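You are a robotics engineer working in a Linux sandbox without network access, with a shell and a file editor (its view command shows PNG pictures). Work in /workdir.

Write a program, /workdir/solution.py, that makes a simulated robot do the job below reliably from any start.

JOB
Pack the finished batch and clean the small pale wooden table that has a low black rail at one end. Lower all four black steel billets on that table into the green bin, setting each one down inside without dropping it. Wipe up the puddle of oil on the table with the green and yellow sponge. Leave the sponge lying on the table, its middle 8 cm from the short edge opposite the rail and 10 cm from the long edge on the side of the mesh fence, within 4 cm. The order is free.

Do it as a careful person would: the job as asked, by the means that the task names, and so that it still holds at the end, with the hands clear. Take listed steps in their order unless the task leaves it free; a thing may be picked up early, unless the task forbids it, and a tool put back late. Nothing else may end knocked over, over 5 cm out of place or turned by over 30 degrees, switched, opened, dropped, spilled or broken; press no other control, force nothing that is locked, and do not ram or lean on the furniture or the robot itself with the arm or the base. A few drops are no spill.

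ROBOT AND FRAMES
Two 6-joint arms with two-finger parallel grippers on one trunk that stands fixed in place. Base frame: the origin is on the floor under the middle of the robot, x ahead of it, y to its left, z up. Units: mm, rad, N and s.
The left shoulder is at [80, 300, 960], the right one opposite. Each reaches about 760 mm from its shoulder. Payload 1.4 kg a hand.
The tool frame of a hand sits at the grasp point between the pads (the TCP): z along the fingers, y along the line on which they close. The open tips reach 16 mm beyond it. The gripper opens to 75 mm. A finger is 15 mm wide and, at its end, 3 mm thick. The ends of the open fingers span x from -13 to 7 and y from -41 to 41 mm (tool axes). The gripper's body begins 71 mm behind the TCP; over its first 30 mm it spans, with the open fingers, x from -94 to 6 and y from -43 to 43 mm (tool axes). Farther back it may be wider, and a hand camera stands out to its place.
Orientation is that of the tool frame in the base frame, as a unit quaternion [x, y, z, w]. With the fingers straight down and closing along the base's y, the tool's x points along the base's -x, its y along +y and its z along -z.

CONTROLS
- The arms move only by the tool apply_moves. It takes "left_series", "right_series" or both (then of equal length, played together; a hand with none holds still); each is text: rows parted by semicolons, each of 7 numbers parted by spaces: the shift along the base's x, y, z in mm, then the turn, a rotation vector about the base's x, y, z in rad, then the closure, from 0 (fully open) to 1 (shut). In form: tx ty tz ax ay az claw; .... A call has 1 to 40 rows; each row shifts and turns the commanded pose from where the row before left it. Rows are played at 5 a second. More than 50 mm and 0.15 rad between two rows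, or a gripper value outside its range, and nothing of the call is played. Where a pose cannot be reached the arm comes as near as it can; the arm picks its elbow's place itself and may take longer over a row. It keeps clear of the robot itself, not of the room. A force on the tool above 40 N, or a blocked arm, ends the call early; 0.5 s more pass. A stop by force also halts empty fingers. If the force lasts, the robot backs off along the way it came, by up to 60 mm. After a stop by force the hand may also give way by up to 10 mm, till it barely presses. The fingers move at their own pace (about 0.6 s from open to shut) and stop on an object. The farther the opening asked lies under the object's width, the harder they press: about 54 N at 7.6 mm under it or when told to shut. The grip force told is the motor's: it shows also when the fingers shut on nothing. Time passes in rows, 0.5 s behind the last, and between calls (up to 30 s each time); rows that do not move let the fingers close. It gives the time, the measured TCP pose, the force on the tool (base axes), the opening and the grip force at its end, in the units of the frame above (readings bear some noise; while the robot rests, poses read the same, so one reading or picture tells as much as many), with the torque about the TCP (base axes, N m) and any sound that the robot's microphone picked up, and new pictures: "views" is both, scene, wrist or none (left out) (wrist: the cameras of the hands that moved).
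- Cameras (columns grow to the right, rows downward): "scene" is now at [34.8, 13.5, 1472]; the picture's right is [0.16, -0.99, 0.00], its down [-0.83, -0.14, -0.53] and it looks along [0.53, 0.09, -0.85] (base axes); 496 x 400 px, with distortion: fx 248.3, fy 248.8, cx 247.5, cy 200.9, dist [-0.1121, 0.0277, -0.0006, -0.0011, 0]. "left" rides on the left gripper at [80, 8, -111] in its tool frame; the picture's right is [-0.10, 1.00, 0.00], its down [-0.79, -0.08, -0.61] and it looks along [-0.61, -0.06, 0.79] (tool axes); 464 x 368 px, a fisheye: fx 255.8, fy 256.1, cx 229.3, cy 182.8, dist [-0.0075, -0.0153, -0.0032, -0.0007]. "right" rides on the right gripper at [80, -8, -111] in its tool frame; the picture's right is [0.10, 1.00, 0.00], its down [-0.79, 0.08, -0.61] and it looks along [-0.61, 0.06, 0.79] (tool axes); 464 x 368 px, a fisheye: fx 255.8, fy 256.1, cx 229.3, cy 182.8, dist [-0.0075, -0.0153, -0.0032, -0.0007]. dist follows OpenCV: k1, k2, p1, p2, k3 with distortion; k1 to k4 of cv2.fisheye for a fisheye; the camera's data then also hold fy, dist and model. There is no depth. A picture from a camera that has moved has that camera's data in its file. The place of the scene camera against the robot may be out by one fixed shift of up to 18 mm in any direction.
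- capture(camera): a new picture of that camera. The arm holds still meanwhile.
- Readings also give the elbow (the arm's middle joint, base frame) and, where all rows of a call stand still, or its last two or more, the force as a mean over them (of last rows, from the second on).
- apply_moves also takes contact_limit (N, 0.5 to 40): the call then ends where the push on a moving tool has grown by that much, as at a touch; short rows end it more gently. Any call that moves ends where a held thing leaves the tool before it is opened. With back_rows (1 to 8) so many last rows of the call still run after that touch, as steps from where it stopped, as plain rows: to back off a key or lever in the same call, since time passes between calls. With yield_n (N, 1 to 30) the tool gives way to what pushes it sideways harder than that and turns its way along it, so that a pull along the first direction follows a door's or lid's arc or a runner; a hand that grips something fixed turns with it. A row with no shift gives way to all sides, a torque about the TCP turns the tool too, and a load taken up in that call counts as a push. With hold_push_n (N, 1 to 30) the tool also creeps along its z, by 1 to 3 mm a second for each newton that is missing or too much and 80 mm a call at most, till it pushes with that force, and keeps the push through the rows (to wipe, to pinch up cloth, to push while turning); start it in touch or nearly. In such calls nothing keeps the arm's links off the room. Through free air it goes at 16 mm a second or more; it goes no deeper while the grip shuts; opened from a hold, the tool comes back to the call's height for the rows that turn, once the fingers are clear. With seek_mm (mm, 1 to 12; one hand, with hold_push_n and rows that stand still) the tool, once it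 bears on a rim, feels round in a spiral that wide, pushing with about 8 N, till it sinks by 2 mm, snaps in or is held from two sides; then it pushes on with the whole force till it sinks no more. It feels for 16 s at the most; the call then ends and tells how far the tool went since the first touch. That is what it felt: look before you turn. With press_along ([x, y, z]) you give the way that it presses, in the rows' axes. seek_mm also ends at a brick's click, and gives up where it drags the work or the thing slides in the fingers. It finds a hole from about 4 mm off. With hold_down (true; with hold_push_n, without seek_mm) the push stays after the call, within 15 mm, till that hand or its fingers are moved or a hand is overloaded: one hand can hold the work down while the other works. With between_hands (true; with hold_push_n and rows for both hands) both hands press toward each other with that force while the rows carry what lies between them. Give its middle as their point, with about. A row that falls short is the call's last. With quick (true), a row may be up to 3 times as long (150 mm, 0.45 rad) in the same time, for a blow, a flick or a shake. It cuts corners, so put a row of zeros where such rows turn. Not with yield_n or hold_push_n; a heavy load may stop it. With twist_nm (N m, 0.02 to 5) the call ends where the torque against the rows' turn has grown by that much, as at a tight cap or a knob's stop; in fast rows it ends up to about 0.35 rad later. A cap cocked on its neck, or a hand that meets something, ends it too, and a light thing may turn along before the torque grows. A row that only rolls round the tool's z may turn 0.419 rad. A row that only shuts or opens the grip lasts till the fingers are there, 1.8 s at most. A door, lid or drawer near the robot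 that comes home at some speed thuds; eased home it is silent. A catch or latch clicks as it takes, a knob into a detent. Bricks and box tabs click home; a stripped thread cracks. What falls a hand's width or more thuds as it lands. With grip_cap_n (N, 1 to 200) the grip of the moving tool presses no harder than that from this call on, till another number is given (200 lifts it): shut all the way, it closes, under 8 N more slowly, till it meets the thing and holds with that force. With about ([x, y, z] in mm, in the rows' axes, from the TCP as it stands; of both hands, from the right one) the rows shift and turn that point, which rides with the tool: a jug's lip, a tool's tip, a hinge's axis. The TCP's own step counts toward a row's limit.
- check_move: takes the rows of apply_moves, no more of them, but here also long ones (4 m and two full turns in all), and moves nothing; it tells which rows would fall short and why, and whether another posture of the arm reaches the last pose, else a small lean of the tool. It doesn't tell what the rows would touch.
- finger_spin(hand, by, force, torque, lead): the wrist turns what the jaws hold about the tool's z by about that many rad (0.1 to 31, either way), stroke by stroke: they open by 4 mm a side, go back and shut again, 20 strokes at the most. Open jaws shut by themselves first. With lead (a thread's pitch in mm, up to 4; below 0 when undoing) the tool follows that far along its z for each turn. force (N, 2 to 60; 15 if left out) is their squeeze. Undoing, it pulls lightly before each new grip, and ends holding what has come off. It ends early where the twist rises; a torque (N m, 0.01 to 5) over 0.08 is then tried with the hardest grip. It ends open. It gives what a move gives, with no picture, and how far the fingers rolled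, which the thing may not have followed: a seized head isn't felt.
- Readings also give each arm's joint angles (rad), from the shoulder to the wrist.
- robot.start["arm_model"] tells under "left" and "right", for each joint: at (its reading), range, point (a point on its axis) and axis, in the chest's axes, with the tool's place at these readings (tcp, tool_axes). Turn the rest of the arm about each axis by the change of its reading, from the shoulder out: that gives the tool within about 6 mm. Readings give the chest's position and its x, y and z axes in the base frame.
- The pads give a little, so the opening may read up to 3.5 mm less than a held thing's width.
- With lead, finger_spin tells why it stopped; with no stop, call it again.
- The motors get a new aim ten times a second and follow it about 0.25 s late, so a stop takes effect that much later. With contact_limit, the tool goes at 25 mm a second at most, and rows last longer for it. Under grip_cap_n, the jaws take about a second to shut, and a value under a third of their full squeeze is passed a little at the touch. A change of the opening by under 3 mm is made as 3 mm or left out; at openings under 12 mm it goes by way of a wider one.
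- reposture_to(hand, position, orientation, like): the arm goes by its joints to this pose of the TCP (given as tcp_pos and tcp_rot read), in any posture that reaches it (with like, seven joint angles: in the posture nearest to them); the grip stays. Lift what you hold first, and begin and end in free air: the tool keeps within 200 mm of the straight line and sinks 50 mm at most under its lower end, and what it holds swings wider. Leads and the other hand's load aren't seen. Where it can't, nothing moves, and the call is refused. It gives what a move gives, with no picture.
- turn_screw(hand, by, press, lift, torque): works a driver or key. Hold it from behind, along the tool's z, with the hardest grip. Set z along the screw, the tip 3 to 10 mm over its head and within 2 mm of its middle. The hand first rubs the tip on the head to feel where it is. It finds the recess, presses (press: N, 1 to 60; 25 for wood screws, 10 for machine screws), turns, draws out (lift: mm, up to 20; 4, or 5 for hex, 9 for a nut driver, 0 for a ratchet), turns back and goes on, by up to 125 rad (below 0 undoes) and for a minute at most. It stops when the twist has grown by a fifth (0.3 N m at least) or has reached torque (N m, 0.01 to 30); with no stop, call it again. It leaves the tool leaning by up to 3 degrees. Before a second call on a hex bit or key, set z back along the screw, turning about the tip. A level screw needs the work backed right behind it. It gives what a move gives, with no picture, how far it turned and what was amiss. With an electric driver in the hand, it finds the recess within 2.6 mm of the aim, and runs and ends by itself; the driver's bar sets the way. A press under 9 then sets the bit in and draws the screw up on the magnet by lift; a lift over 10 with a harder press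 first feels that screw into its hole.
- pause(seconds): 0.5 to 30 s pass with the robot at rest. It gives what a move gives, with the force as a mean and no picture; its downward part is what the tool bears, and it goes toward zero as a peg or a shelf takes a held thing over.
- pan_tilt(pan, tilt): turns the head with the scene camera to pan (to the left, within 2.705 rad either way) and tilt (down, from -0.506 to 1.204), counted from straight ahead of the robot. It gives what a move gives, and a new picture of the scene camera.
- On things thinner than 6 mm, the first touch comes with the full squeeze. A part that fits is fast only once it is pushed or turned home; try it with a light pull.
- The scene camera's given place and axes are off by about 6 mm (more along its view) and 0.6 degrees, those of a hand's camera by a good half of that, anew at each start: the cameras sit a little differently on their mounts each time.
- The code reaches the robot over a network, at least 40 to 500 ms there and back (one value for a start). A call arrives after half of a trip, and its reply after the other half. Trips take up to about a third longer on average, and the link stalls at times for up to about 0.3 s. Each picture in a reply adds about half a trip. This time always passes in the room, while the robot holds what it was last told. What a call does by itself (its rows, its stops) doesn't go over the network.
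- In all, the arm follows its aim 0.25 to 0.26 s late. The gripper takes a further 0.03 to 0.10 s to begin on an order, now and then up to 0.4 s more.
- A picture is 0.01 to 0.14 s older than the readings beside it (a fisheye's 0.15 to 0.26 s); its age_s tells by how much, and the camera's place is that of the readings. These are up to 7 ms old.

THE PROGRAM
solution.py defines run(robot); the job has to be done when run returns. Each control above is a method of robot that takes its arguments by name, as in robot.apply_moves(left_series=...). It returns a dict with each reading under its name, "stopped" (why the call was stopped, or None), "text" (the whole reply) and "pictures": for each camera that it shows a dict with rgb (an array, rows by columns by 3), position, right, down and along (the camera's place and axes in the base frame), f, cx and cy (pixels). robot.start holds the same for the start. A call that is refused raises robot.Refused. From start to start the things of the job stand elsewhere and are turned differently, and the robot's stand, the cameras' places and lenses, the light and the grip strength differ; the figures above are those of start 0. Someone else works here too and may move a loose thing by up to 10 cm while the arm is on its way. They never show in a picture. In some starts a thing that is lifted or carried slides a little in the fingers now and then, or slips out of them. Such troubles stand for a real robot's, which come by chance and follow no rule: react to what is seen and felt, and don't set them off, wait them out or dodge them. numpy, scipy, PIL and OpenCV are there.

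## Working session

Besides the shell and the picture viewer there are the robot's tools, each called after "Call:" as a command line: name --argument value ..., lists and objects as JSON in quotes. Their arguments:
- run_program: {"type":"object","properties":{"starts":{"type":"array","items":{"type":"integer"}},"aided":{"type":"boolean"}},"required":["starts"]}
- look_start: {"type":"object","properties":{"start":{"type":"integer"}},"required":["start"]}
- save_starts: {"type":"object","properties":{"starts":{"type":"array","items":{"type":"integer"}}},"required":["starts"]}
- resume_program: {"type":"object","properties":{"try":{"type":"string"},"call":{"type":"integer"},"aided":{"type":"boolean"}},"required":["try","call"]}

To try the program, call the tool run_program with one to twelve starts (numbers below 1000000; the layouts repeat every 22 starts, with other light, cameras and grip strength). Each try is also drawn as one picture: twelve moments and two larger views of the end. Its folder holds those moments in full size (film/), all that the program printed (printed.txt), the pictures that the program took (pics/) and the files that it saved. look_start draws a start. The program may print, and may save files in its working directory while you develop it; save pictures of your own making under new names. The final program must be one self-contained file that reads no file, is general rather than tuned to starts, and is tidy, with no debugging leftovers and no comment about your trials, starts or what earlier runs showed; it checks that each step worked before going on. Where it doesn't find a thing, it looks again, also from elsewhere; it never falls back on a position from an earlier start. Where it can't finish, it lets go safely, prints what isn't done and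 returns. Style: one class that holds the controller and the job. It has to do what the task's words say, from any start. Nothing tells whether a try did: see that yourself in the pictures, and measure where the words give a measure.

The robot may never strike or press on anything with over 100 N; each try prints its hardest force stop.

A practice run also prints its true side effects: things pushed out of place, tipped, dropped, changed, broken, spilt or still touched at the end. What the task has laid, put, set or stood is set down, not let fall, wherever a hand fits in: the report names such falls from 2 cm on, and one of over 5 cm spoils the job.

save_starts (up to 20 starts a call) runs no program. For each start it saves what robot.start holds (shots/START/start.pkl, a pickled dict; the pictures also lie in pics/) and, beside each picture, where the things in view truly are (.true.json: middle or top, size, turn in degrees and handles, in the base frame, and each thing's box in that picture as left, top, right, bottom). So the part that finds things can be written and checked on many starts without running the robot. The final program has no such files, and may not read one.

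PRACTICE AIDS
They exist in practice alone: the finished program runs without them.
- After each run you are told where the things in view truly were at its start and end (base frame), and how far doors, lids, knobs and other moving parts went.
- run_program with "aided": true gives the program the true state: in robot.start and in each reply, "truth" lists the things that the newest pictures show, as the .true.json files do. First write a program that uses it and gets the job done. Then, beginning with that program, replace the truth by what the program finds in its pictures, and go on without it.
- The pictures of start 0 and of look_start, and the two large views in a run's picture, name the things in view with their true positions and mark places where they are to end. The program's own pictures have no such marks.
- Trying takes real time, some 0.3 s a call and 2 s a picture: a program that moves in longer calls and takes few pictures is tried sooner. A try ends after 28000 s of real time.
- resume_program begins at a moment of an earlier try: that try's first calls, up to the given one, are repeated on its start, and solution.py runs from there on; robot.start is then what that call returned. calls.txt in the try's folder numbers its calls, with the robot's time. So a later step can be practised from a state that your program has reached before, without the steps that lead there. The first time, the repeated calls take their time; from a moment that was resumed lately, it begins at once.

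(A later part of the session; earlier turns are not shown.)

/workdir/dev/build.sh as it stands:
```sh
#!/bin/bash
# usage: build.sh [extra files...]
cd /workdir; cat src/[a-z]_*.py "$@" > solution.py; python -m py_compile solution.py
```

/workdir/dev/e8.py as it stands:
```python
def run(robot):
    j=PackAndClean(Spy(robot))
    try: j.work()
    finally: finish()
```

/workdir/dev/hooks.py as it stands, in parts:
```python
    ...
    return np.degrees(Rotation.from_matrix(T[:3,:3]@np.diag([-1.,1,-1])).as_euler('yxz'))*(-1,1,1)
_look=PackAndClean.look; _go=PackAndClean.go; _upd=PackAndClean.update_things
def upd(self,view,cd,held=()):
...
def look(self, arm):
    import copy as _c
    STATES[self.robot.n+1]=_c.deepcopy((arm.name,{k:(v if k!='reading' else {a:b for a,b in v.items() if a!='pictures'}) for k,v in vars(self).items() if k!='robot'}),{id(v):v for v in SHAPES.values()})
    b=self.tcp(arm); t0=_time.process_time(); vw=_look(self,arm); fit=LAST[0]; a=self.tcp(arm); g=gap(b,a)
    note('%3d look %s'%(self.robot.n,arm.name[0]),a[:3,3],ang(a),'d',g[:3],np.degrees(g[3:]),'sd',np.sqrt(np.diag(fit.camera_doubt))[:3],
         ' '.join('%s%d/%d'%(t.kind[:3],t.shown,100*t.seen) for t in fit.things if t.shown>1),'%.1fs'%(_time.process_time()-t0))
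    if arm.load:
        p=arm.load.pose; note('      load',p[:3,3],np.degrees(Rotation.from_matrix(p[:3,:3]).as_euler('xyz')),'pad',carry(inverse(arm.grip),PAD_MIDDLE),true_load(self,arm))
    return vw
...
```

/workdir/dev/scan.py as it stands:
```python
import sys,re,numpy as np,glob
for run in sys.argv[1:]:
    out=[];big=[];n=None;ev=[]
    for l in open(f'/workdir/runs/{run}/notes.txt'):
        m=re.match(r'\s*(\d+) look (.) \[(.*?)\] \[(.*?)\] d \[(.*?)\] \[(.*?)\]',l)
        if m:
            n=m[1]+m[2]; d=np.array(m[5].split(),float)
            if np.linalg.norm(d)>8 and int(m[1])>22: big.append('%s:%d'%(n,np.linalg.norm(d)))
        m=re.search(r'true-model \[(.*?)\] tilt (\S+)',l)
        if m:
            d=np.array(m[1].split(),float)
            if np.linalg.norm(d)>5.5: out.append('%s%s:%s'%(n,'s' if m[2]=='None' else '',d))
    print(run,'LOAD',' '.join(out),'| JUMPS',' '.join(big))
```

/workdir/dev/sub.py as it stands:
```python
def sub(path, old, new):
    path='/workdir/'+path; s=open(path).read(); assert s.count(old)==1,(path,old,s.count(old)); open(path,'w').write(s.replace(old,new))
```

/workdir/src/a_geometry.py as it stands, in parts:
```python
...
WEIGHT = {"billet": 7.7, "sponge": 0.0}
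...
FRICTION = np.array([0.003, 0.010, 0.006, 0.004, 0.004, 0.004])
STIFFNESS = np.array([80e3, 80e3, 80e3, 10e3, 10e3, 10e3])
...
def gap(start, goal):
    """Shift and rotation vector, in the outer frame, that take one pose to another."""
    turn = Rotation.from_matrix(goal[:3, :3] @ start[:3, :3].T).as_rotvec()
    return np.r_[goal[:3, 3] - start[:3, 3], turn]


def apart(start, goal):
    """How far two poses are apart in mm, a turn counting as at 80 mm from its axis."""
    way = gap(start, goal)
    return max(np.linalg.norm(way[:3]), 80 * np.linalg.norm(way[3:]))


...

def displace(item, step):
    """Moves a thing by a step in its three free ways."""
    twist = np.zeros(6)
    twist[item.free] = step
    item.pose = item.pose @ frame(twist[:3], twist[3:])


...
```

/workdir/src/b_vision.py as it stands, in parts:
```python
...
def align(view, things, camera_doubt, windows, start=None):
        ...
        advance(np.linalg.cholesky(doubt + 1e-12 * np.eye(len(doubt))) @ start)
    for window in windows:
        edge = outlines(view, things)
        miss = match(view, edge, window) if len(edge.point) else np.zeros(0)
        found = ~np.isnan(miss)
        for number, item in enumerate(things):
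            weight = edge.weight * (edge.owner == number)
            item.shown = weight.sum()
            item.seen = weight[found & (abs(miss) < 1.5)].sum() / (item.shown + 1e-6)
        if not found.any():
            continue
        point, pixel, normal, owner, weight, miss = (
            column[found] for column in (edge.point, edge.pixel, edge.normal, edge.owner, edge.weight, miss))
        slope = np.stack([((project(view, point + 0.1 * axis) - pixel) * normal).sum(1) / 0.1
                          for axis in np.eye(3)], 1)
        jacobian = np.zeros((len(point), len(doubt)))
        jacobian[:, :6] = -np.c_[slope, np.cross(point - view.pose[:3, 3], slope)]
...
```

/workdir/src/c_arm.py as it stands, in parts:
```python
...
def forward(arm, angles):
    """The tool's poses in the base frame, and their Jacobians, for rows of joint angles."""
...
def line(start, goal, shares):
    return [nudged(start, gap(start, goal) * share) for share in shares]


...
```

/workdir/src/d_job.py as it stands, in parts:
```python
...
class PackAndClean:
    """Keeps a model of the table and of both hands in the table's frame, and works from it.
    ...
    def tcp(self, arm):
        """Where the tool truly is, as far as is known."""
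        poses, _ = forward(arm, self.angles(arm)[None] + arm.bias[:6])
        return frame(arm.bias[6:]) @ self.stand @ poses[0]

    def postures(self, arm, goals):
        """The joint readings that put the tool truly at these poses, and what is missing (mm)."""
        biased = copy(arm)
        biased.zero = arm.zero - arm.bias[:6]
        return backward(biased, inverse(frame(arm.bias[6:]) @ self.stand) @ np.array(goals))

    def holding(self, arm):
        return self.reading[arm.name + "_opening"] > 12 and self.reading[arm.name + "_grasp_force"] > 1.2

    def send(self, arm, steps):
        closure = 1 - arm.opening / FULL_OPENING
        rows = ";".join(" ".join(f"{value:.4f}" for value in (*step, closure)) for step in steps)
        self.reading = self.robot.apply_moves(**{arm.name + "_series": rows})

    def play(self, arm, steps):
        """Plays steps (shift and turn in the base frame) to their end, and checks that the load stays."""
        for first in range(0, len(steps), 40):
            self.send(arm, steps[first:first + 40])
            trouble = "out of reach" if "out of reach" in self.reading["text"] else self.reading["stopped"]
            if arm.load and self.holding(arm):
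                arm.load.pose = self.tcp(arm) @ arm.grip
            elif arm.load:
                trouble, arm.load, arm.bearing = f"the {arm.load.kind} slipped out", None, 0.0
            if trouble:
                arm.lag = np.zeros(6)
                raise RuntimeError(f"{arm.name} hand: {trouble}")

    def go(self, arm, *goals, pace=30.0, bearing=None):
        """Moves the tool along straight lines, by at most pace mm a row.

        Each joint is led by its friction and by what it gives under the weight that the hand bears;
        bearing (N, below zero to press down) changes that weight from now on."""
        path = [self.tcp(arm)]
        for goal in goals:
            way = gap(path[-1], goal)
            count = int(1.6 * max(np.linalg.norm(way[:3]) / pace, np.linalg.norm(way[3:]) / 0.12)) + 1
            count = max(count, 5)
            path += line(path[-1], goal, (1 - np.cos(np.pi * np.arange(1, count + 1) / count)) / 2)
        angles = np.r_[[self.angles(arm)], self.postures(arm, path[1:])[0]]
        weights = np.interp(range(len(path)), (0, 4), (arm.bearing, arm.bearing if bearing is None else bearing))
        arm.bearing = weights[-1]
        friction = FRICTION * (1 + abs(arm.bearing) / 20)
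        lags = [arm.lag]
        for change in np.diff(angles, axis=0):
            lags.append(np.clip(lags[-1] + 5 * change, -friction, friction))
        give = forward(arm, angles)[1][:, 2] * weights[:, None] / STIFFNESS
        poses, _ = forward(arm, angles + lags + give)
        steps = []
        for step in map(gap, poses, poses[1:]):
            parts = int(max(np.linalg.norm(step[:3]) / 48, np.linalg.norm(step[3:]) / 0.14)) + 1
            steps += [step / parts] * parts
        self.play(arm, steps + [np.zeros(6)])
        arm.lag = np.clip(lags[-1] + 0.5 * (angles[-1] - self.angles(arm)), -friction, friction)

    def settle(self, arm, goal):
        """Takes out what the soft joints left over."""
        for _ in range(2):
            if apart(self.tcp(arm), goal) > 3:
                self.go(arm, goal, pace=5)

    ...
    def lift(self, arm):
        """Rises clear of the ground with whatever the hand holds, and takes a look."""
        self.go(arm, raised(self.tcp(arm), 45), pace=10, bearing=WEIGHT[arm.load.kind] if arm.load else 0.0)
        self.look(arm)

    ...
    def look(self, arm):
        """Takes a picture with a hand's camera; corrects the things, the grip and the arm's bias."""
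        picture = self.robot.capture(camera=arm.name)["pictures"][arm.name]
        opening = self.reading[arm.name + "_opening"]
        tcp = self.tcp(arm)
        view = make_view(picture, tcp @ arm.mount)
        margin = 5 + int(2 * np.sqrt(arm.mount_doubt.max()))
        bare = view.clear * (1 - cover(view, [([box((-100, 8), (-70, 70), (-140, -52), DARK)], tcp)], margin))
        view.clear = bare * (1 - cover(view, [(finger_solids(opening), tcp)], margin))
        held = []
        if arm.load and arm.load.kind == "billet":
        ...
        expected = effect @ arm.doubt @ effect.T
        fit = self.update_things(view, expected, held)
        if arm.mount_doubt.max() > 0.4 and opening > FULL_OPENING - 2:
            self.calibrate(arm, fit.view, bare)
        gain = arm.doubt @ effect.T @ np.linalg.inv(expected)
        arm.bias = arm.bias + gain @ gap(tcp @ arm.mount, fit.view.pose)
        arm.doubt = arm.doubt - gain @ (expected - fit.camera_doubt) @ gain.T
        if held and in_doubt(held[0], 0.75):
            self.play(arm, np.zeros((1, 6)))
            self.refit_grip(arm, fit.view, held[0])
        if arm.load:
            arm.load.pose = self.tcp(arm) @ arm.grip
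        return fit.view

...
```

```bash
cd /workdir && python - <<'E'
import sys; sys.path.insert(0,'dev')
from sub import sub
s=open('src/d_job.py').read()
a=s.index('    def play(self'); b=s.index('    def settle(self')
s=s[:a]+'''    def play(self, arm, steps):
        """Plays steps (shift and turn in the base frame) and checks that the load stays.

        Tells whether they ran to their end: a load that only gives in the fingers cuts them short."""
        for first in range(0, len(steps), 40):
            self.send(arm, steps[first:first + 40])
            trouble = "out of reach" if "out of reach" in self.reading["text"] else self.reading["stopped"]
            if arm.load and self.holding(arm):
                arm.load.pose = self.tcp(arm) @ arm.grip
            elif arm.load:
                trouble, arm.load = f"the {arm.load.kind} slipped out", None
            if trouble:
                arm.lag, arm.bearing = np.zeros(6), weight_of(arm.load)
                if arm.load and "left the tool" in trouble:
                    return False
                raise RuntimeError(f"{arm.name} hand: {trouble}")
        return True

    def follow(self, arm, path, bearing):
        """Plays a path, each joint led by its friction and by what it gives under the weight borne."""
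        angles = np.r_[[self.angles(arm)], self.postures(arm, path)[0]]
        weights = np.interp(range(len(angles)), (0, 4), (arm.bearing, bearing))
        friction = FRICTION * (1 + abs(bearing) / 20)
        lags = [arm.lag]
        for change in np.diff(angles, axis=0):
            lags.append(np.clip(lags[-1] + 5 * change, -friction, friction))
        give = forward(arm, angles)[1][:, 2] * weights[:, None] / STIFFNESS
        poses, _ = forward(arm, angles + lags + give)
        steps = []
        for step in map(gap, poses, poses[1:]):
            parts = int(max(np.linalg.norm(step[:3]) / 48, np.linalg.norm(step[3:]) / 0.14)) + 1
            steps += [step / parts] * parts
        if not self.play(arm, steps + [np.zeros(6)]):
            return False
        arm.lag = np.clip(lags[-1] + 0.5 * (angles[-1] - self.angles(arm)), -friction, friction)
        arm.bearing = bearing
        return True

    def go(self, arm, *goals, pace=30.0, bearing=None):
        """Moves the tool along straight lines, by at most pace mm a row.

        bearing (N, below zero to press down) changes the weight that the hand bears from now on."""
        for _ in range(4):
            path = [self.tcp(arm)]
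            for goal in goals:
                way = gap(path[-1], goal)
                rows = 1.6 * max(np.linalg.norm(way[:3]) / pace, np.linalg.norm(way[3:]) / 0.12)
                phases = np.linspace(0, np.pi, max(int(rows), 4) + 2)[1:]
                path += line(path[-1], goal, (1 - np.cos(phases)) / 2)
            if self.follow(arm, path[1:], arm.bearing if bearing is None else bearing):
                return
        raise RuntimeError(f"{arm.name} hand: its load keeps sliding")

    def rest(self, arm):
        """Waits till the arm stands still, since a picture is older than the readings."""
        for _ in range(4):
            before = self.tcp(arm)
            self.play(arm, np.zeros((1, 6)))
            if apart(before, self.tcp(arm)) < 1.5:
                break

'''+s[b:]
open('src/d_job.py','w').write(s)
sub('src/d_job.py','bearing=WEIGHT[arm.load.kind] if arm.load else 0.0)','bearing=weight_of(arm.load))')
sub('src/d_job.py','''        picture = self.robot.capture(camera=arm.name)''','''        self.rest(arm)
        picture = self.robot.capture(camera=arm.name)''')
sub('src/d_job.py','''            self.play(arm, np.zeros((1, 6)))
            self.refit_grip''','''            self.refit_grip''')
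sub('src/b_vision.py','''abs(miss) < 1.5)]''','''abs(miss) < (3 if item.held else 1.5))]''')
sub('src/a_geometry.py','''def displace(item, step):''','''def weight_of(load):
    return WEIGHT[load.kind] if load else 0.0


def displace(item, step):''')
sub('dev/hooks.py','''    import copy as _c
''','''    import copy as _c
    _rest(self,arm)
''')
sub('dev/hooks.py','''_look=PackAndClean.look;''','''_rest=PackAndClean.rest; PackAndClean.rest=lambda s,a:None
_look=PackAndClean.look;''')
E
dev/build.sh dev/hooks.py dev/e8.py; grep -n "WEIGHT" src/*.py
```

```text
src/a_geometry.py:24:WEIGHT = {"billet": 7.7, "sponge": 0.0}
src/a_geometry.py:173:    return WEIGHT[load.kind] if load else 0.0
```

```bash
cd /workdir && python - <<'E'
import glob,sys
sys.path.insert(0,'dev')
import cv2,numpy as np,pickle
ims=[]
for s in (7,8,9,10,11,12,13,6):
    L=pickle.load(open(f'runs/017_start{s}/log.pkl','rb'))
    sc=[r['pictures']['scene'] for n,k,r in L if r.get('pictures') and 'scene' in r['pictures'] and n!='start']
    pair=[cv2.resize(p['rgb'][150:290,215:315,::-1],None,fx=2,fy=2,interpolation=cv2.INTER_CUBIC) for p in (sc[0],sc[-1])]
    ims.append(np.hstack(pair))
cv2.imwrite('dev/m0.png',np.vstack([np.hstack(ims[:4]),np.hstack(ims[4:])]))
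E
```

```text
(no output)
```

View /workdir/dev/m0.png

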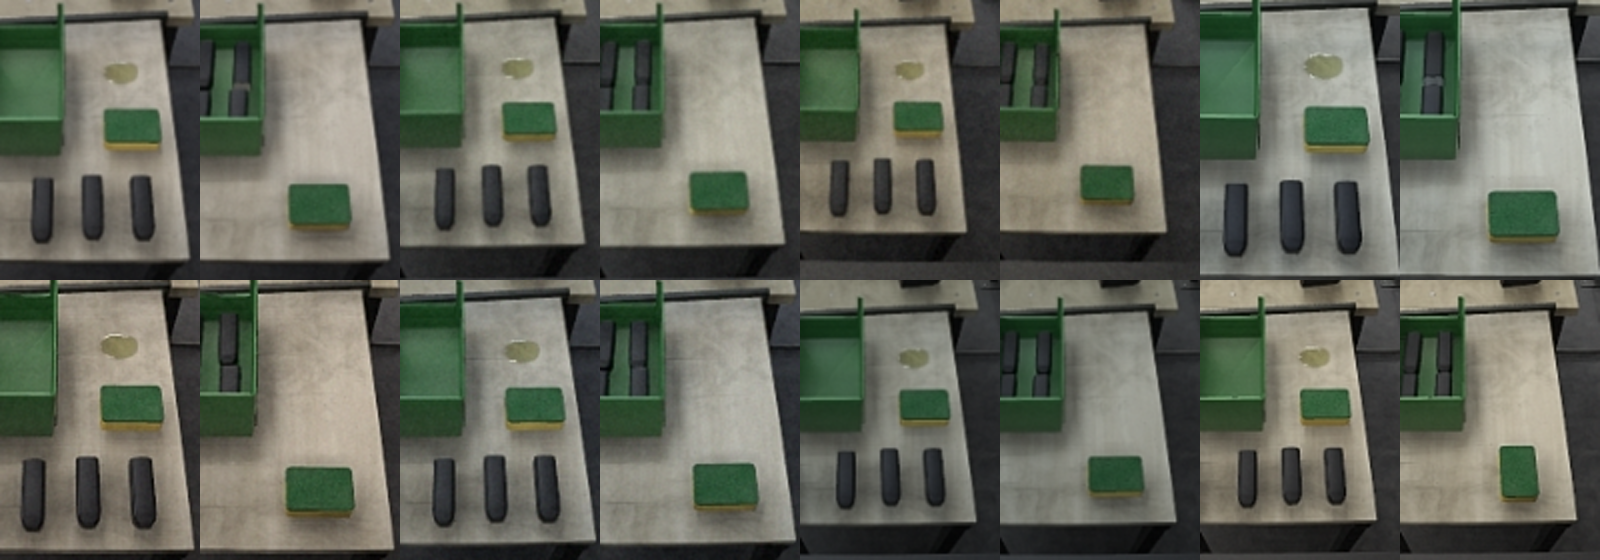

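```bash
cd /workdir && cat > dev/e9.py <<'E'
def run(robot):
    r=robot.start
    def to(p,n=12):
        nonlocal r
        d=(np.array(p)-np.array(r['right_tcp_pos']))/n
        r=robot.apply_moves(right_series=';'.join(['%f %f %f 0 0 0 0'%tuple(d)]*n+['0 0 0 0 0 0 0']*3))
    to((400,-110,930)); to((560,-105,880)); robot.capture(camera='right'); to((580,-105,800)); robot.capture(camera='right')
E
dev/build.sh dev/e9.py; tail -2 runs/017_start13/calls.txt
```

```text
184 363.1 s apply_moves
185 363.1 s capture
```

Call:
resume_program --try "017_start13" --call 185

```text
start 13: the program ran to its end; ended at 370 s after 5 calls; force stops 0; side effects: none; picture: runs/018_start13/film.png
truly, at the start (base frame, mm): ground steel billet middle [319.0, -117.0, 736.0], turned 90.0 degrees; pass bin middle [530.0, 80.0, 782.0], turned 90.0 degrees; ground steel billet middle [321.0, -41.0, 736.0], turned 90.0 degrees; ground steel billet middle [316.0, 36.0, 736.0], turned 90.0 degrees; ground steel billet middle [306.0, 143.0, 736.0], turned 90.0 degrees; sponge middle [460.0, -110.0, 736.0]; billet table top [455.0, -12.0, 720.0], turned 90.0 degrees; short T-handle hex key middle [631.0, -458.0, 902.0], turned 125.0 degrees; bent T-handle hex key middle [687.0, -460.0, 872.0], turned 110.0 degrees; crumpled white rag middle [608.0, -525.0, 1040.0], its own corners [[645.0, -573.0, 1012.0], [654.0, -511.0, 1016.0], [584.0, -498.0, 1012.0], [573.0, -541.0, 1018.0]], 43% lying open; spare clamp jaw middle [581.0, -472.0, 1141.0], turned 88.0 degrees; long T-handle hex key middle [759.0, -453.0, 827.0], turned 102.0 degrees; spare clamp jaw middle [611.0, -515.0, 1156.0], turned 98.0 degrees; spare clamp jaw middle [592.0, -560.0, 1152.0],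 turned 125.0 degrees
truly, at the end (base frame, mm): ground steel billet middle [584.0, 45.0, 740.0], turned 90.0 degrees; pass bin middle [530.0, 80.0, 782.0], turned 90.0 degrees; ground steel billet middle [584.0, 115.0, 740.0], turned 90.0 degrees; ground steel billet middle [476.0, 114.0, 740.0], turned 90.0 degrees; ground steel billet middle [475.0, 48.0, 740.0], turned 90.0 degrees; sponge middle [322.0, -84.0, 736.0]; billet table top [455.0, -12.0, 720.0], turned 90.0 degrees; flared steel billet middle [815.0, -130.0, 738.0], turned -173.0 degrees; short T-handle hex key middle [631.0, -458.0, 902.0], turned 125.0 degrees; bent T-handle hex key middle [687.0, -460.0, 872.0], turned 110.0 degrees; spare clamp jaw middle [581.0, -472.0, 1141.0], turned 88.0 degrees
```

```bash
cd /workdir && ls runs/018_start13/pics; python - <<'E'
import cv2,numpy as np,glob
f=sorted(glob.glob('runs/018_start13/pics/*right.png'))[-2:]
rows=[]
for p in f:
    im=cv2.imread(p); b,g,r=np.moveaxis(cv2.GaussianBlur(im.astype('f4'),(0,0),1.2),-1,0)+5
    t=np.log((r+g)/(2*b)); t=np.clip((t-np.median(t[60:160,180:280]))*1500+128,0,255).astype('uint8')
    rows.append(np.hstack([im,cv2.cvtColor(t,cv2.COLOR_GRAY2BGR)]))
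cv2.imwrite('dev/m0.png',cv2.resize(np.vstack(rows),None,fx=1.3,fy=1.3))
E
```

```text
221_scene.json
221_scene.png
224_right.json
224_right.png
226_right.json
226_right.png
```

View /workdir/dev/m0.png

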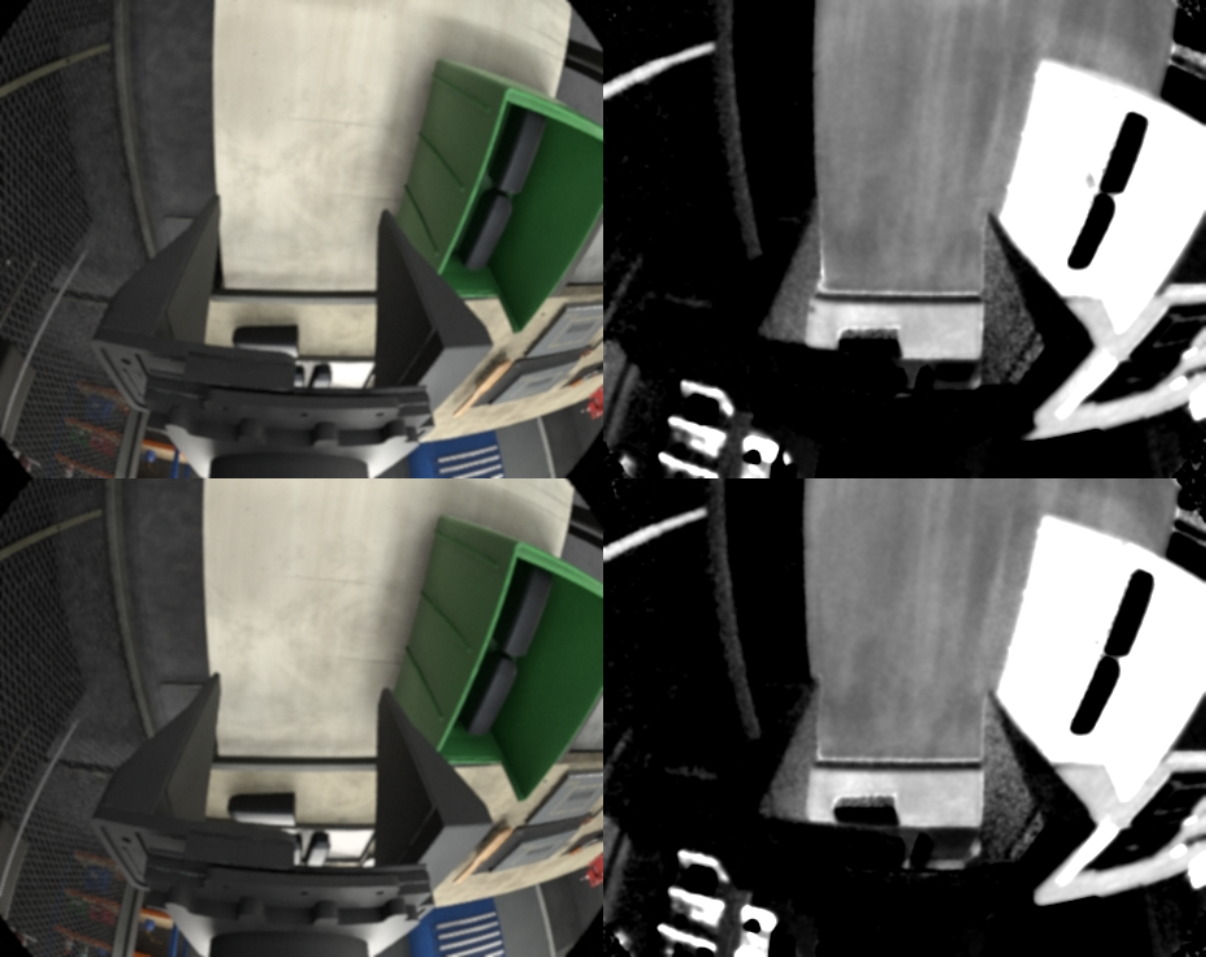

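```bash
cd /workdir; dev/build.sh dev/hooks.py dev/e8.py
```

```text
(no output)
```

Call:
run_program --starts '[14,15,16,17,18,19,20,43,22,23]' --aided true

```text
start 14: the program ran to its end; ended at 398 s after 204 calls; force stops 0; side effects: none; picture: runs/019_start14/film.png
truly, at the start (base frame, mm): ground steel billet middle [319.0, -117.0, 736.0], turned 90.0 degrees; pass bin middle [530.0, 80.0, 782.0], turned 90.0 degrees; ground steel billet middle [321.0, -41.0, 736.0], turned 90.0 degrees; ground steel billet middle [316.0, 36.0, 736.0], turned 90.0 degrees; ground steel billet middle [306.0, 143.0, 736.0], turned 90.0 degrees; sponge middle [460.0, -110.0, 736.0]; billet table top [455.0, -12.0, 720.0], turned 90.0 degrees
truly, at the end (base frame, mm): ground steel billet middle [582.0, 46.0, 740.0], turned 90.0 degrees; pass bin middle [530.0, 80.0, 782.0], turned 90.0 degrees; ground steel billet middle [586.0, 116.0, 740.0], turned 90.0 degrees; ground steel billet middle [475.0, 112.0, 740.0], turned 90.0 degrees; ground steel billet middle [477.0, 49.0, 740.0], turned 90.0 degrees; sponge middle [322.0, -84.0, 736.0]; billet table top [455.0, -12.0, 720.0], turned 90.0 degrees; short T-handle hex key middle [631.0, -458.0, 902.0], turned 125.0 degrees; crumpled white rag middle [608.0, -525.0, 1040.0], its own corners [[645.0, -573.0, 1012.0], [654.0, -511.0, 1016.0], [584.0, -498.0, 1012.0], [573.0, -541.0, 1018.0]], 43% lying open; spare clamp jaw middle [581.0, -472.0, 1141.0], turned 88.0 degrees; bent T-handle hex key middle [687.0, -460.0, 872.0], turned 110.0 degrees; spare clamp jaw middle [611.0, -515.0, 1156.0], turned 98.0 degrees; spare clamp jaw middle [592.0, -560.0, 1152.0], turned 125.0 degrees

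start 15: the program ran to its end; ended at 367 s after 199 calls; force stops 0; side effects: none; picture: runs/019_start15/film.png
truly, at the start (base frame, mm): ground steel billet middle [319.0, -117.0, 736.0], turned 90.0 degrees; pass bin middle [530.0, 80.0, 782.0], turned 90.0 degrees; ground steel billet middle [321.0, -41.0, 736.0], turned 90.0 degrees; ground steel billet middle [316.0, 36.0, 736.0], turned 90.0 degrees; ground steel billet middle [306.0, 143.0, 736.0], turned 90.0 degrees; sponge middle [460.0, -110.0, 736.0]; billet table top [455.0, -12.0, 720.0], turned 90.0 degrees
truly, at the end (base frame, mm): ground steel billet middle [585.0, 48.0, 740.0], turned 92.0 degrees; pass bin middle [530.0, 80.0, 782.0], turned 90.0 degrees; ground steel billet middle [588.0, 110.0, 740.0], turned 90.0 degrees; ground steel billet middle [477.0, 114.0, 740.0], turned 90.0 degrees; ground steel billet middle [478.0, 45.0, 740.0], turned 90.0 degrees; sponge middle [322.0, -82.0, 736.0]; billet table top [455.0, -12.0, 720.0], turned 90.0 degrees; short T-handle hex key middle [631.0, -458.0, 902.0], turned 125.0 degrees; crumpled white rag middle [608.0, -525.0, 1040.0], its own corners [[645.0, -573.0, 1012.0], [654.0, -511.0, 1016.0], [584.0, -498.0, 1012.0], [573.0, -541.0, 1018.0]], 43% lying open; spare clamp jaw middle [581.0, -472.0, 1141.0], turned 88.0 degrees; bent T-handle hex key middle [687.0, -460.0, 872.0], turned 110.0 degrees; spare clamp jaw middle [611.0, -515.0, 1156.0], turned 98.0 degrees; spare clamp jaw middle [592.0, -560.0, 1152.0], turned 125.0 degrees

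start 16: the program ran to its end; ended at 417 s after 217 calls; force stops 0; side effects: none; picture: runs/019_start16/film.png
truly, at the start (base frame, mm): ground steel billet middle [319.0, -117.0, 736.0], turned 90.0 degrees; pass bin middle [530.0, 80.0, 782.0], turned 90.0 degrees; ground steel billet middle [321.0, -41.0, 736.0], turned 90.0 degrees; ground steel billet middle [316.0, 36.0, 736.0], turned 90.0 degrees; ground steel billet middle [306.0, 143.0, 736.0], turned 90.0 degrees; sponge middle [460.0, -110.0, 736.0]; billet table top [455.0, -12.0, 720.0], turned 90.0 degrees
truly, at the end (base frame, mm): ground steel billet middle [477.0, 113.0, 740.0], turned 90.0 degrees; pass bin middle [530.0, 80.0, 782.0], turned 90.0 degrees; ground steel billet middle [584.0, 115.0, 740.0], turned 90.0 degrees; ground steel billet middle [583.0, 51.0, 740.0], turned 90.0 degrees; ground steel billet middle [476.0, 47.0, 740.0], turned 90.0 degrees; sponge middle [324.0, -82.0, 736.0]; billet table top [455.0, -12.0, 720.0], turned 90.0 degrees; short T-handle hex key middle [631.0, -458.0, 902.0], turned 125.0 degrees; spare clamp jaw middle [581.0, -472.0, 1141.0], turned 88.0 degrees; crumpled white rag middle [608.0, -525.0, 1040.0], its own corners [[645.0, -573.0, 1012.0], [654.0, -511.0, 1016.0], [584.0, -498.0, 1012.0], [573.0, -541.0, 1018.0]], 43% lying open; bent T-handle hex key middle [687.0, -460.0, 872.0], turned 110.0 degrees; spare clamp jaw middle [611.0, -515.0, 1156.0], turned 98.0 degrees; spare clamp jaw middle [592.0, -560.0, 1152.0], turned 125.0 degrees
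Setback: the billet is no longer where it was.

start 17: the program ran to its end; ended at 334 s after 198 calls; force stops 0; side effects: none; picture: runs/019_start17/film.png
truly, at the start (base frame, mm): ground steel billet middle [319.0, -117.0, 736.0], turned 90.0 degrees; pass bin middle [530.0, 80.0, 782.0], turned 90.0 degrees; ground steel billet middle [321.0, -41.0, 736.0], turned 90.0 degrees; ground steel billet middle [316.0, 36.0, 736.0], turned 90.0 degrees; ground steel billet middle [306.0, 143.0, 736.0], turned 90.0 degrees; sponge middle [460.0, -110.0, 736.0]; billet table top [455.0, -12.0, 720.0], turned 90.0 degrees; short T-handle hex key middle [631.0, -458.0, 902.0], turned 125.0 degrees; bent T-handle hex key middle [687.0, -460.0, 872.0], turned 110.0 degrees; crumpled white rag middle [608.0, -525.0, 1040.0], its own corners [[645.0, -573.0, 1012.0], [654.0, -511.0, 1016.0], [584.0, -498.0, 1012.0], [573.0, -541.0, 1018.0]], 43% lying open; spare clamp jaw middle [581.0, -472.0, 1141.0], turned 88.0 degrees; long T-handle hex key middle [759.0, -453.0, 827.0], turned 102.0 degrees; spare clamp jaw middle [611.0, -515.0, 1156.0], turned 98.0 degrees; spare clamp jaw middle [592.0, -560.0, 1152.0], turned 125.0 degrees
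truly, at the end (base frame, mm): ground steel billet middle [582.0, 46.0, 740.0], turned 90.0 degrees; pass bin middle [530.0, 80.0, 782.0], turned 90.0 degrees; ground steel billet middle [585.0, 115.0, 740.0], turned 90.0 degrees; ground steel billet middle [476.0, 48.0, 740.0], turned 90.0 degrees; ground steel billet middle [477.0, 114.0, 740.0], turned 89.0 degrees; sponge middle [322.0, -84.0, 736.0]; billet table top [455.0, -12.0, 720.0], turned 90.0 degrees; short T-handle hex key middle [631.0, -458.0, 902.0], turned 125.0 degrees; crumpled white rag middle [608.0, -525.0, 1040.0], its own corners [[645.0, -573.0, 1012.0], [654.0, -511.0, 1016.0], [584.0, -498.0, 1012.0], [573.0, -541.0, 1018.0]], 43% lying open; spare clamp jaw middle [581.0, -472.0, 1141.0], turned 88.0 degrees; bent T-handle hex key middle [687.0, -460.0, 872.0], turned 110.0 degrees; spare clamp jaw middle [611.0, -515.0, 1156.0], turned 98.0 degrees; spare clamp jaw middle [592.0, -560.0, 1152.0], turned 125.0 degrees

start 18: the program ran to its end; ended at 358 s after 204 calls; force stops 0; side effects: none; picture: runs/019_start18/film.png
truly, at the start (base frame, mm): ground steel billet middle [319.0, -117.0, 736.0], turned 90.0 degrees; pass bin middle [530.0, 80.0, 782.0], turned 90.0 degrees; ground steel billet middle [321.0, -41.0, 736.0], turned 90.0 degrees; ground steel billet middle [316.0, 36.0, 736.0], turned 90.0 degrees; ground steel billet middle [306.0, 143.0, 736.0], turned 90.0 degrees; sponge middle [460.0, -110.0, 736.0]; billet table top [455.0, -12.0, 720.0], turned 90.0 degrees
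truly, at the end (base frame, mm): ground steel billet middle [582.0, 46.0, 740.0], turned 90.0 degrees; pass bin middle [530.0, 80.0, 782.0], turned 90.0 degrees; ground steel billet middle [585.0, 114.0, 740.0], turned 91.0 degrees; ground steel billet middle [477.0, 48.0, 740.0], turned 90.0 degrees; ground steel billet middle [477.0, 113.0, 740.0], turned 89.0 degrees; sponge middle [322.0, -84.0, 736.0]; billet table top [455.0, -12.0, 720.0], turned 90.0 degrees; short T-handle hex key middle [631.0, -458.0, 902.0], turned 125.0 degrees; crumpled white rag middle [608.0, -525.0, 1040.0], its own corners [[645.0, -573.0, 1012.0], [654.0, -511.0, 1016.0], [584.0, -498.0, 1012.0], [573.0, -541.0, 1018.0]], 43% lying open; spare clamp jaw middle [581.0, -472.0, 1141.0], turned 88.0 degrees; bent T-handle hex key middle [687.0, -460.0, 872.0], turned 110.0 degrees; spare clamp jaw middle [611.0, -515.0, 1156.0], turned 98.0 degrees; spare clamp jaw middle [592.0, -560.0, 1152.0], turned 125.0 degrees

start 19: the program ran to its end; ended at 460 s after 226 calls; force stops 0; side effects: none; picture: runs/019_start19/film.png
truly, at the start (base frame, mm): ground steel billet middle [319.0, -117.0, 736.0], turned 90.0 degrees; pass bin middle [530.0, 80.0, 782.0], turned 90.0 degrees; ground steel billet middle [321.0, -41.0, 736.0], turned 90.0 degrees; ground steel billet middle [316.0, 36.0, 736.0], turned 90.0 degrees; ground steel billet middle [306.0, 143.0, 736.0], turned 90.0 degrees; sponge middle [460.0, -110.0, 736.0]; billet table top [455.0, -12.0, 720.0], turned 90.0 degrees; short T-handle hex key middle [631.0, -458.0, 902.0], turned 125.0 degrees; bent T-handle hex key middle [687.0, -460.0, 872.0], turned 110.0 degrees; crumpled white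 rag middle [608.0, -525.0, 1040.0], its own corners [[645.0, -573.0, 1012.0], [654.0, -511.0, 1016.0], [584.0, -498.0, 1012.0], [573.0, -541.0, 1018.0]], 43% lying open; spare clamp jaw middle [581.0, -472.0, 1141.0], turned 88.0 degrees; long T-handle hex key middle [759.0, -453.0, 827.0], turned 102.0 degrees; spare clamp jaw middle [611.0, -515.0, 1156.0], turned 98.0 degrees; spare clamp jaw middle [592.0, -560.0, 1152.0], turned 125.0 degrees
truly, at the end (base frame, mm): ground steel billet middle [582.0, 46.0, 740.0], turned 90.0 degrees; pass bin middle [530.0, 80.0, 782.0], turned 90.0 degrees; ground steel billet middle [585.0, 116.0, 740.0], turned 90.0 degrees; ground steel billet middle [477.0, 48.0, 740.0], turned 90.0 degrees; ground steel billet middle [476.0, 114.0, 740.0], turned 90.0 degrees; sponge middle [320.0, -83.0, 736.0]; billet table top [455.0, -12.0, 720.0], turned 90.0 degrees; short T-handle hex key middle [631.0, -458.0, 902.0], turned 125.0 degrees; crumpled white rag middle [608.0, -525.0, 1040.0], its own corners [[645.0, -573.0, 1012.0], [654.0, -511.0, 1016.0], [584.0, -498.0, 1012.0], [573.0, -541.0, 1018.0]], 43% lying open; spare clamp jaw middle [581.0, -472.0, 1141.0], turned 88.0 degrees; bent T-handle hex key middle [687.0, -460.0, 872.0], turned 110.0 degrees; spare clamp jaw middle [611.0, -515.0, 1156.0], turned 98.0 degrees; spare clamp jaw middle [592.0, -560.0, 1152.0], turned 125.0 degrees

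start 20: the program ran to its end; ended at 404 s after 225 calls; force stops 0; side effects: none; picture: runs/019_start20/film.png
truly, at the start (base frame, mm): ground steel billet middle [319.0, -117.0, 736.0], turned 90.0 degrees; pass bin middle [530.0, 80.0, 782.0], turned 90.0 degrees; ground steel billet middle [321.0, -41.0, 736.0], turned 90.0 degrees; ground steel billet middle [316.0, 36.0, 736.0], turned 90.0 degrees; ground steel billet middle [306.0, 143.0, 736.0], turned 90.0 degrees; sponge middle [460.0, -110.0, 736.0]; billet table top [455.0, -12.0, 720.0], turned 90.0 degrees; short T-handle hex key middle [631.0, -458.0, 902.0], turned 125.0 degrees; bent T-handle hex key middle [687.0, -460.0, 872.0], turned 110.0 degrees; crumpled white rag middle [608.0, -525.0, 1040.0], its own corners [[645.0, -573.0, 1012.0], [654.0, -511.0, 1016.0], [584.0, -498.0, 1012.0], [573.0, -541.0, 1018.0]], 43% lying open; spare clamp jaw middle [581.0, -472.0, 1141.0], turned 88.0 degrees; long T-handle hex key middle [759.0, -453.0, 827.0], turned 102.0 degrees; spare clamp jaw middle [611.0, -515.0, 1156.0], turned 98.0 degrees; spare clamp jaw middle [592.0, -560.0, 1152.0], turned 125.0 degrees
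truly, at the end (base frame, mm): ground steel billet middle [584.0, 45.0, 740.0], turned 89.0 degrees; pass bin middle [530.0, 80.0, 782.0], turned 90.0 degrees; ground steel billet middle [586.0, 116.0, 740.0], turned 90.0 degrees; ground steel billet middle [477.0, 51.0, 740.0], turned 90.0 degrees; ground steel billet middle [477.0, 112.0, 740.0], turned 90.0 degrees; sponge middle [322.0, -84.0, 736.0]; billet table top [455.0, -12.0, 720.0], turned 90.0 degrees; short T-handle hex key middle [631.0, -458.0, 902.0], turned 125.0 degrees; crumpled white rag middle [608.0, -525.0, 1040.0], its own corners [[645.0, -573.0, 1012.0], [654.0, -511.0, 1016.0], [584.0, -498.0, 1012.0], [573.0, -541.0, 1018.0]], 43% lying open; spare clamp jaw middle [581.0, -472.0, 1141.0], turned 88.0 degrees; bent T-handle hex key middle [687.0, -460.0, 872.0], turned 110.0 degrees; spare clamp jaw middle [611.0, -515.0, 1156.0], turned 98.0 degrees; spare clamp jaw middle [592.0, -560.0, 1152.0], turned 125.0 degrees

start 43: the program ran to its end; ended at 612 s after 322 calls; force stops 0; side effects: none; picture: runs/019_start43/film.png
truly, at the start (base frame, mm): ground steel billet middle [369.0, -167.0, 736.0], turned 90.0 degrees; pass bin middle [580.0, 30.0, 782.0], turned 90.0 degrees; ground steel billet middle [371.0, -91.0, 736.0], turned 90.0 degrees; ground steel billet middle [366.0, -14.0, 736.0], turned 90.0 degrees; ground steel billet middle [356.0, 93.0, 736.0], turned 90.0 degrees; sponge middle [510.0, -160.0, 736.0]; billet table top [505.0, -62.0, 720.0], turned 90.0 degrees; short T-handle hex key middle [681.0, -508.0, 902.0], turned 125.0 degrees; spare clamp jaw middle [631.0, -522.0, 1141.0], turned 88.0 degrees; crumpled white rag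 middle [658.0, -575.0, 1040.0], its own corners [[695.0, -623.0, 1012.0], [704.0, -561.0, 1016.0], [634.0, -548.0, 1012.0], [623.0, -591.0, 1018.0]], 43% lying open; bent T-handle hex key middle [737.0, -510.0, 872.0], turned 110.0 degrees
truly, at the end (base frame, mm): ground steel billet middle [642.0, -1.0, 740.0], turned 89.0 degrees; pass bin middle [580.0, 30.0, 782.0], turned 90.0 degrees; ground steel billet middle [636.0, 63.0, 740.0], turned 90.0 degrees; ground steel billet middle [530.0, 62.0, 740.0], turned 90.0 degrees; ground steel billet middle [528.0, -3.0, 740.0], turned 91.0 degrees; sponge middle [375.0, -137.0, 736.0]; billet table top [505.0, -62.0, 720.0], turned 90.0 degrees; short T-handle hex key middle [681.0, -508.0, 902.0], turned 125.0 degrees; crumpled white rag middle [658.0, -575.0, 1040.0], its own corners [[695.0, -623.0, 1012.0], [704.0, -561.0, 1016.0], [634.0, -548.0, 1012.0], [623.0, -591.0, 1018.0]], 43% lying open; spare clamp jaw middle [631.0, -522.0, 1141.0], turned 88.0 degrees; bent T-handle hex key middle [737.0, -510.0, 872.0], turned 110.0 degrees; spare clamp jaw middle [661.0, -565.0, 1156.0], turned 98.0 degrees
Not done: oil is left on the table.

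start 22: the program ran to its end; ended at 581 s after 285 calls; force stops 0; side effects: none; picture: runs/019_start22/film.png
truly, at the start (base frame, mm): ground steel billet middle [319.0, -117.0, 736.0], turned 90.0 degrees; pass bin middle [530.0, 80.0, 782.0], turned 90.0 degrees; ground steel billet middle [321.0, -41.0, 736.0], turned 90.0 degrees; ground steel billet middle [316.0, 36.0, 736.0], turned 90.0 degrees; ground steel billet middle [306.0, 143.0, 736.0], turned 90.0 degrees; sponge middle [460.0, -110.0, 736.0]; billet table top [455.0, -12.0, 720.0], turned 90.0 degrees; short T-handle hex key middle [631.0, -458.0, 902.0], turned 125.0 degrees; bent T-handle hex key middle [687.0, -460.0, 872.0], turned 110.0 degrees; crumpled white rag middle [608.0, -525.0, 1040.0], its own corners [[645.0, -573.0, 1012.0], [654.0, -511.0, 1016.0], [584.0, -498.0, 1012.0], [573.0, -541.0, 1018.0]], 43% lying open; spare clamp jaw middle [581.0, -472.0, 1141.0], turned 88.0 degrees; long T-handle hex key middle [759.0, -453.0, 827.0], turned 102.0 degrees; spare clamp jaw middle [611.0, -515.0, 1156.0], turned 98.0 degrees; spare clamp jaw middle [592.0, -560.0, 1152.0], turned 125.0 degrees
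truly, at the end (base frame, mm): ground steel billet middle [583.0, 47.0, 740.0], turned 90.0 degrees; pass bin middle [530.0, 80.0, 782.0], turned 90.0 degrees; ground steel billet middle [587.0, 110.0, 740.0], turned 91.0 degrees; ground steel billet middle [475.0, 114.0, 740.0], turned 89.0 degrees; ground steel billet middle [478.0, 47.0, 740.0], turned 90.0 degrees; sponge middle [325.0, -86.0, 736.0]; billet table top [455.0, -12.0, 720.0], turned 90.0 degrees; short T-handle hex key middle [631.0, -458.0, 902.0], turned 125.0 degrees; crumpled white rag middle [608.0, -525.0, 1040.0], its own corners [[645.0, -573.0, 1012.0], [654.0, -511.0, 1016.0], [584.0, -498.0, 1012.0], [573.0, -541.0, 1018.0]], 43% lying open; spare clamp jaw middle [581.0, -472.0, 1141.0], turned 88.0 degrees; bent T-handle hex key middle [687.0, -460.0, 872.0], turned 110.0 degrees; spare clamp jaw middle [611.0, -515.0, 1156.0], turned 98.0 degrees; spare clamp jaw middle [592.0, -560.0, 1152.0], turned 125.0 degrees
Setback: right hand: its load keeps sliding.
Setback: right hand: out of reach.

start 23: the program ran to its end; ended at 362 s after 191 calls; force stops 0; side effects: none; picture: runs/019_start23/film.png
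truly, at the start (base frame, mm): ground steel billet middle [319.0, -117.0, 736.0], turned 90.0 degrees; pass bin middle [530.0, 80.0, 782.0], turned 90.0 degrees; ground steel billet middle [321.0, -41.0, 736.0], turned 90.0 degrees; ground steel billet middle [316.0, 36.0, 736.0], turned 90.0 degrees; ground steel billet middle [306.0, 143.0, 736.0], turned 90.0 degrees; sponge middle [460.0, -110.0, 736.0]; billet table top [455.0, -12.0, 720.0], turned 90.0 degrees; short T-handle hex key middle [631.0, -458.0, 902.0], turned 125.0 degrees; bent T-handle hex key middle [687.0, -460.0, 872.0], turned 110.0 degrees; crumpled white rag middle [608.0, -525.0, 1040.0], its own corners [[645.0, -573.0, 1012.0], [654.0, -511.0, 1016.0], [584.0, -498.0, 1012.0], [573.0, -541.0, 1018.0]], 43% lying open; spare clamp jaw middle [581.0, -472.0, 1141.0], turned 88.0 degrees; long T-handle hex key middle [759.0, -453.0, 827.0], turned 102.0 degrees; spare clamp jaw middle [611.0, -515.0, 1156.0], turned 98.0 degrees; spare clamp jaw middle [592.0, -560.0, 1152.0], turned 125.0 degrees
truly, at the end (base frame, mm): ground steel billet middle [581.0, 114.0, 740.0], turned 90.0 degrees; pass bin middle [530.0, 80.0, 782.0], turned 90.0 degrees; ground steel billet middle [584.0, 47.0, 740.0], turned 90.0 degrees; ground steel billet middle [477.0, 47.0, 740.0], turned 90.0 degrees; ground steel billet middle [476.0, 113.0, 740.0], turned 90.0 degrees; sponge middle [322.0, -83.0, 736.0]; billet table top [455.0, -12.0, 720.0], turned 90.0 degrees; short T-handle hex key middle [631.0, -458.0, 902.0], turned 125.0 degrees; crumpled white rag middle [608.0, -525.0, 1040.0], its own corners [[645.0, -573.0, 1012.0], [654.0, -511.0, 1016.0], [584.0, -498.0, 1012.0], [573.0, -541.0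, 1018.0]], 43% lying open; spare clamp jaw middle [581.0, -472.0, 1141.0], turned 88.0 degrees; bent T-handle hex key middle [687.0, -460.0, 872.0], turned 110.0 degrees; spare clamp jaw middle [611.0, -515.0, 1156.0], turned 98.0 degrees; spare clamp jaw middle [592.0, -560.0, 1152.0], turned 125.0 degrees; long T-handle hex key middle [759.0, -453.0, 827.0], turned 102.0 degrees
Setback: the billet is no longer where it was.
```

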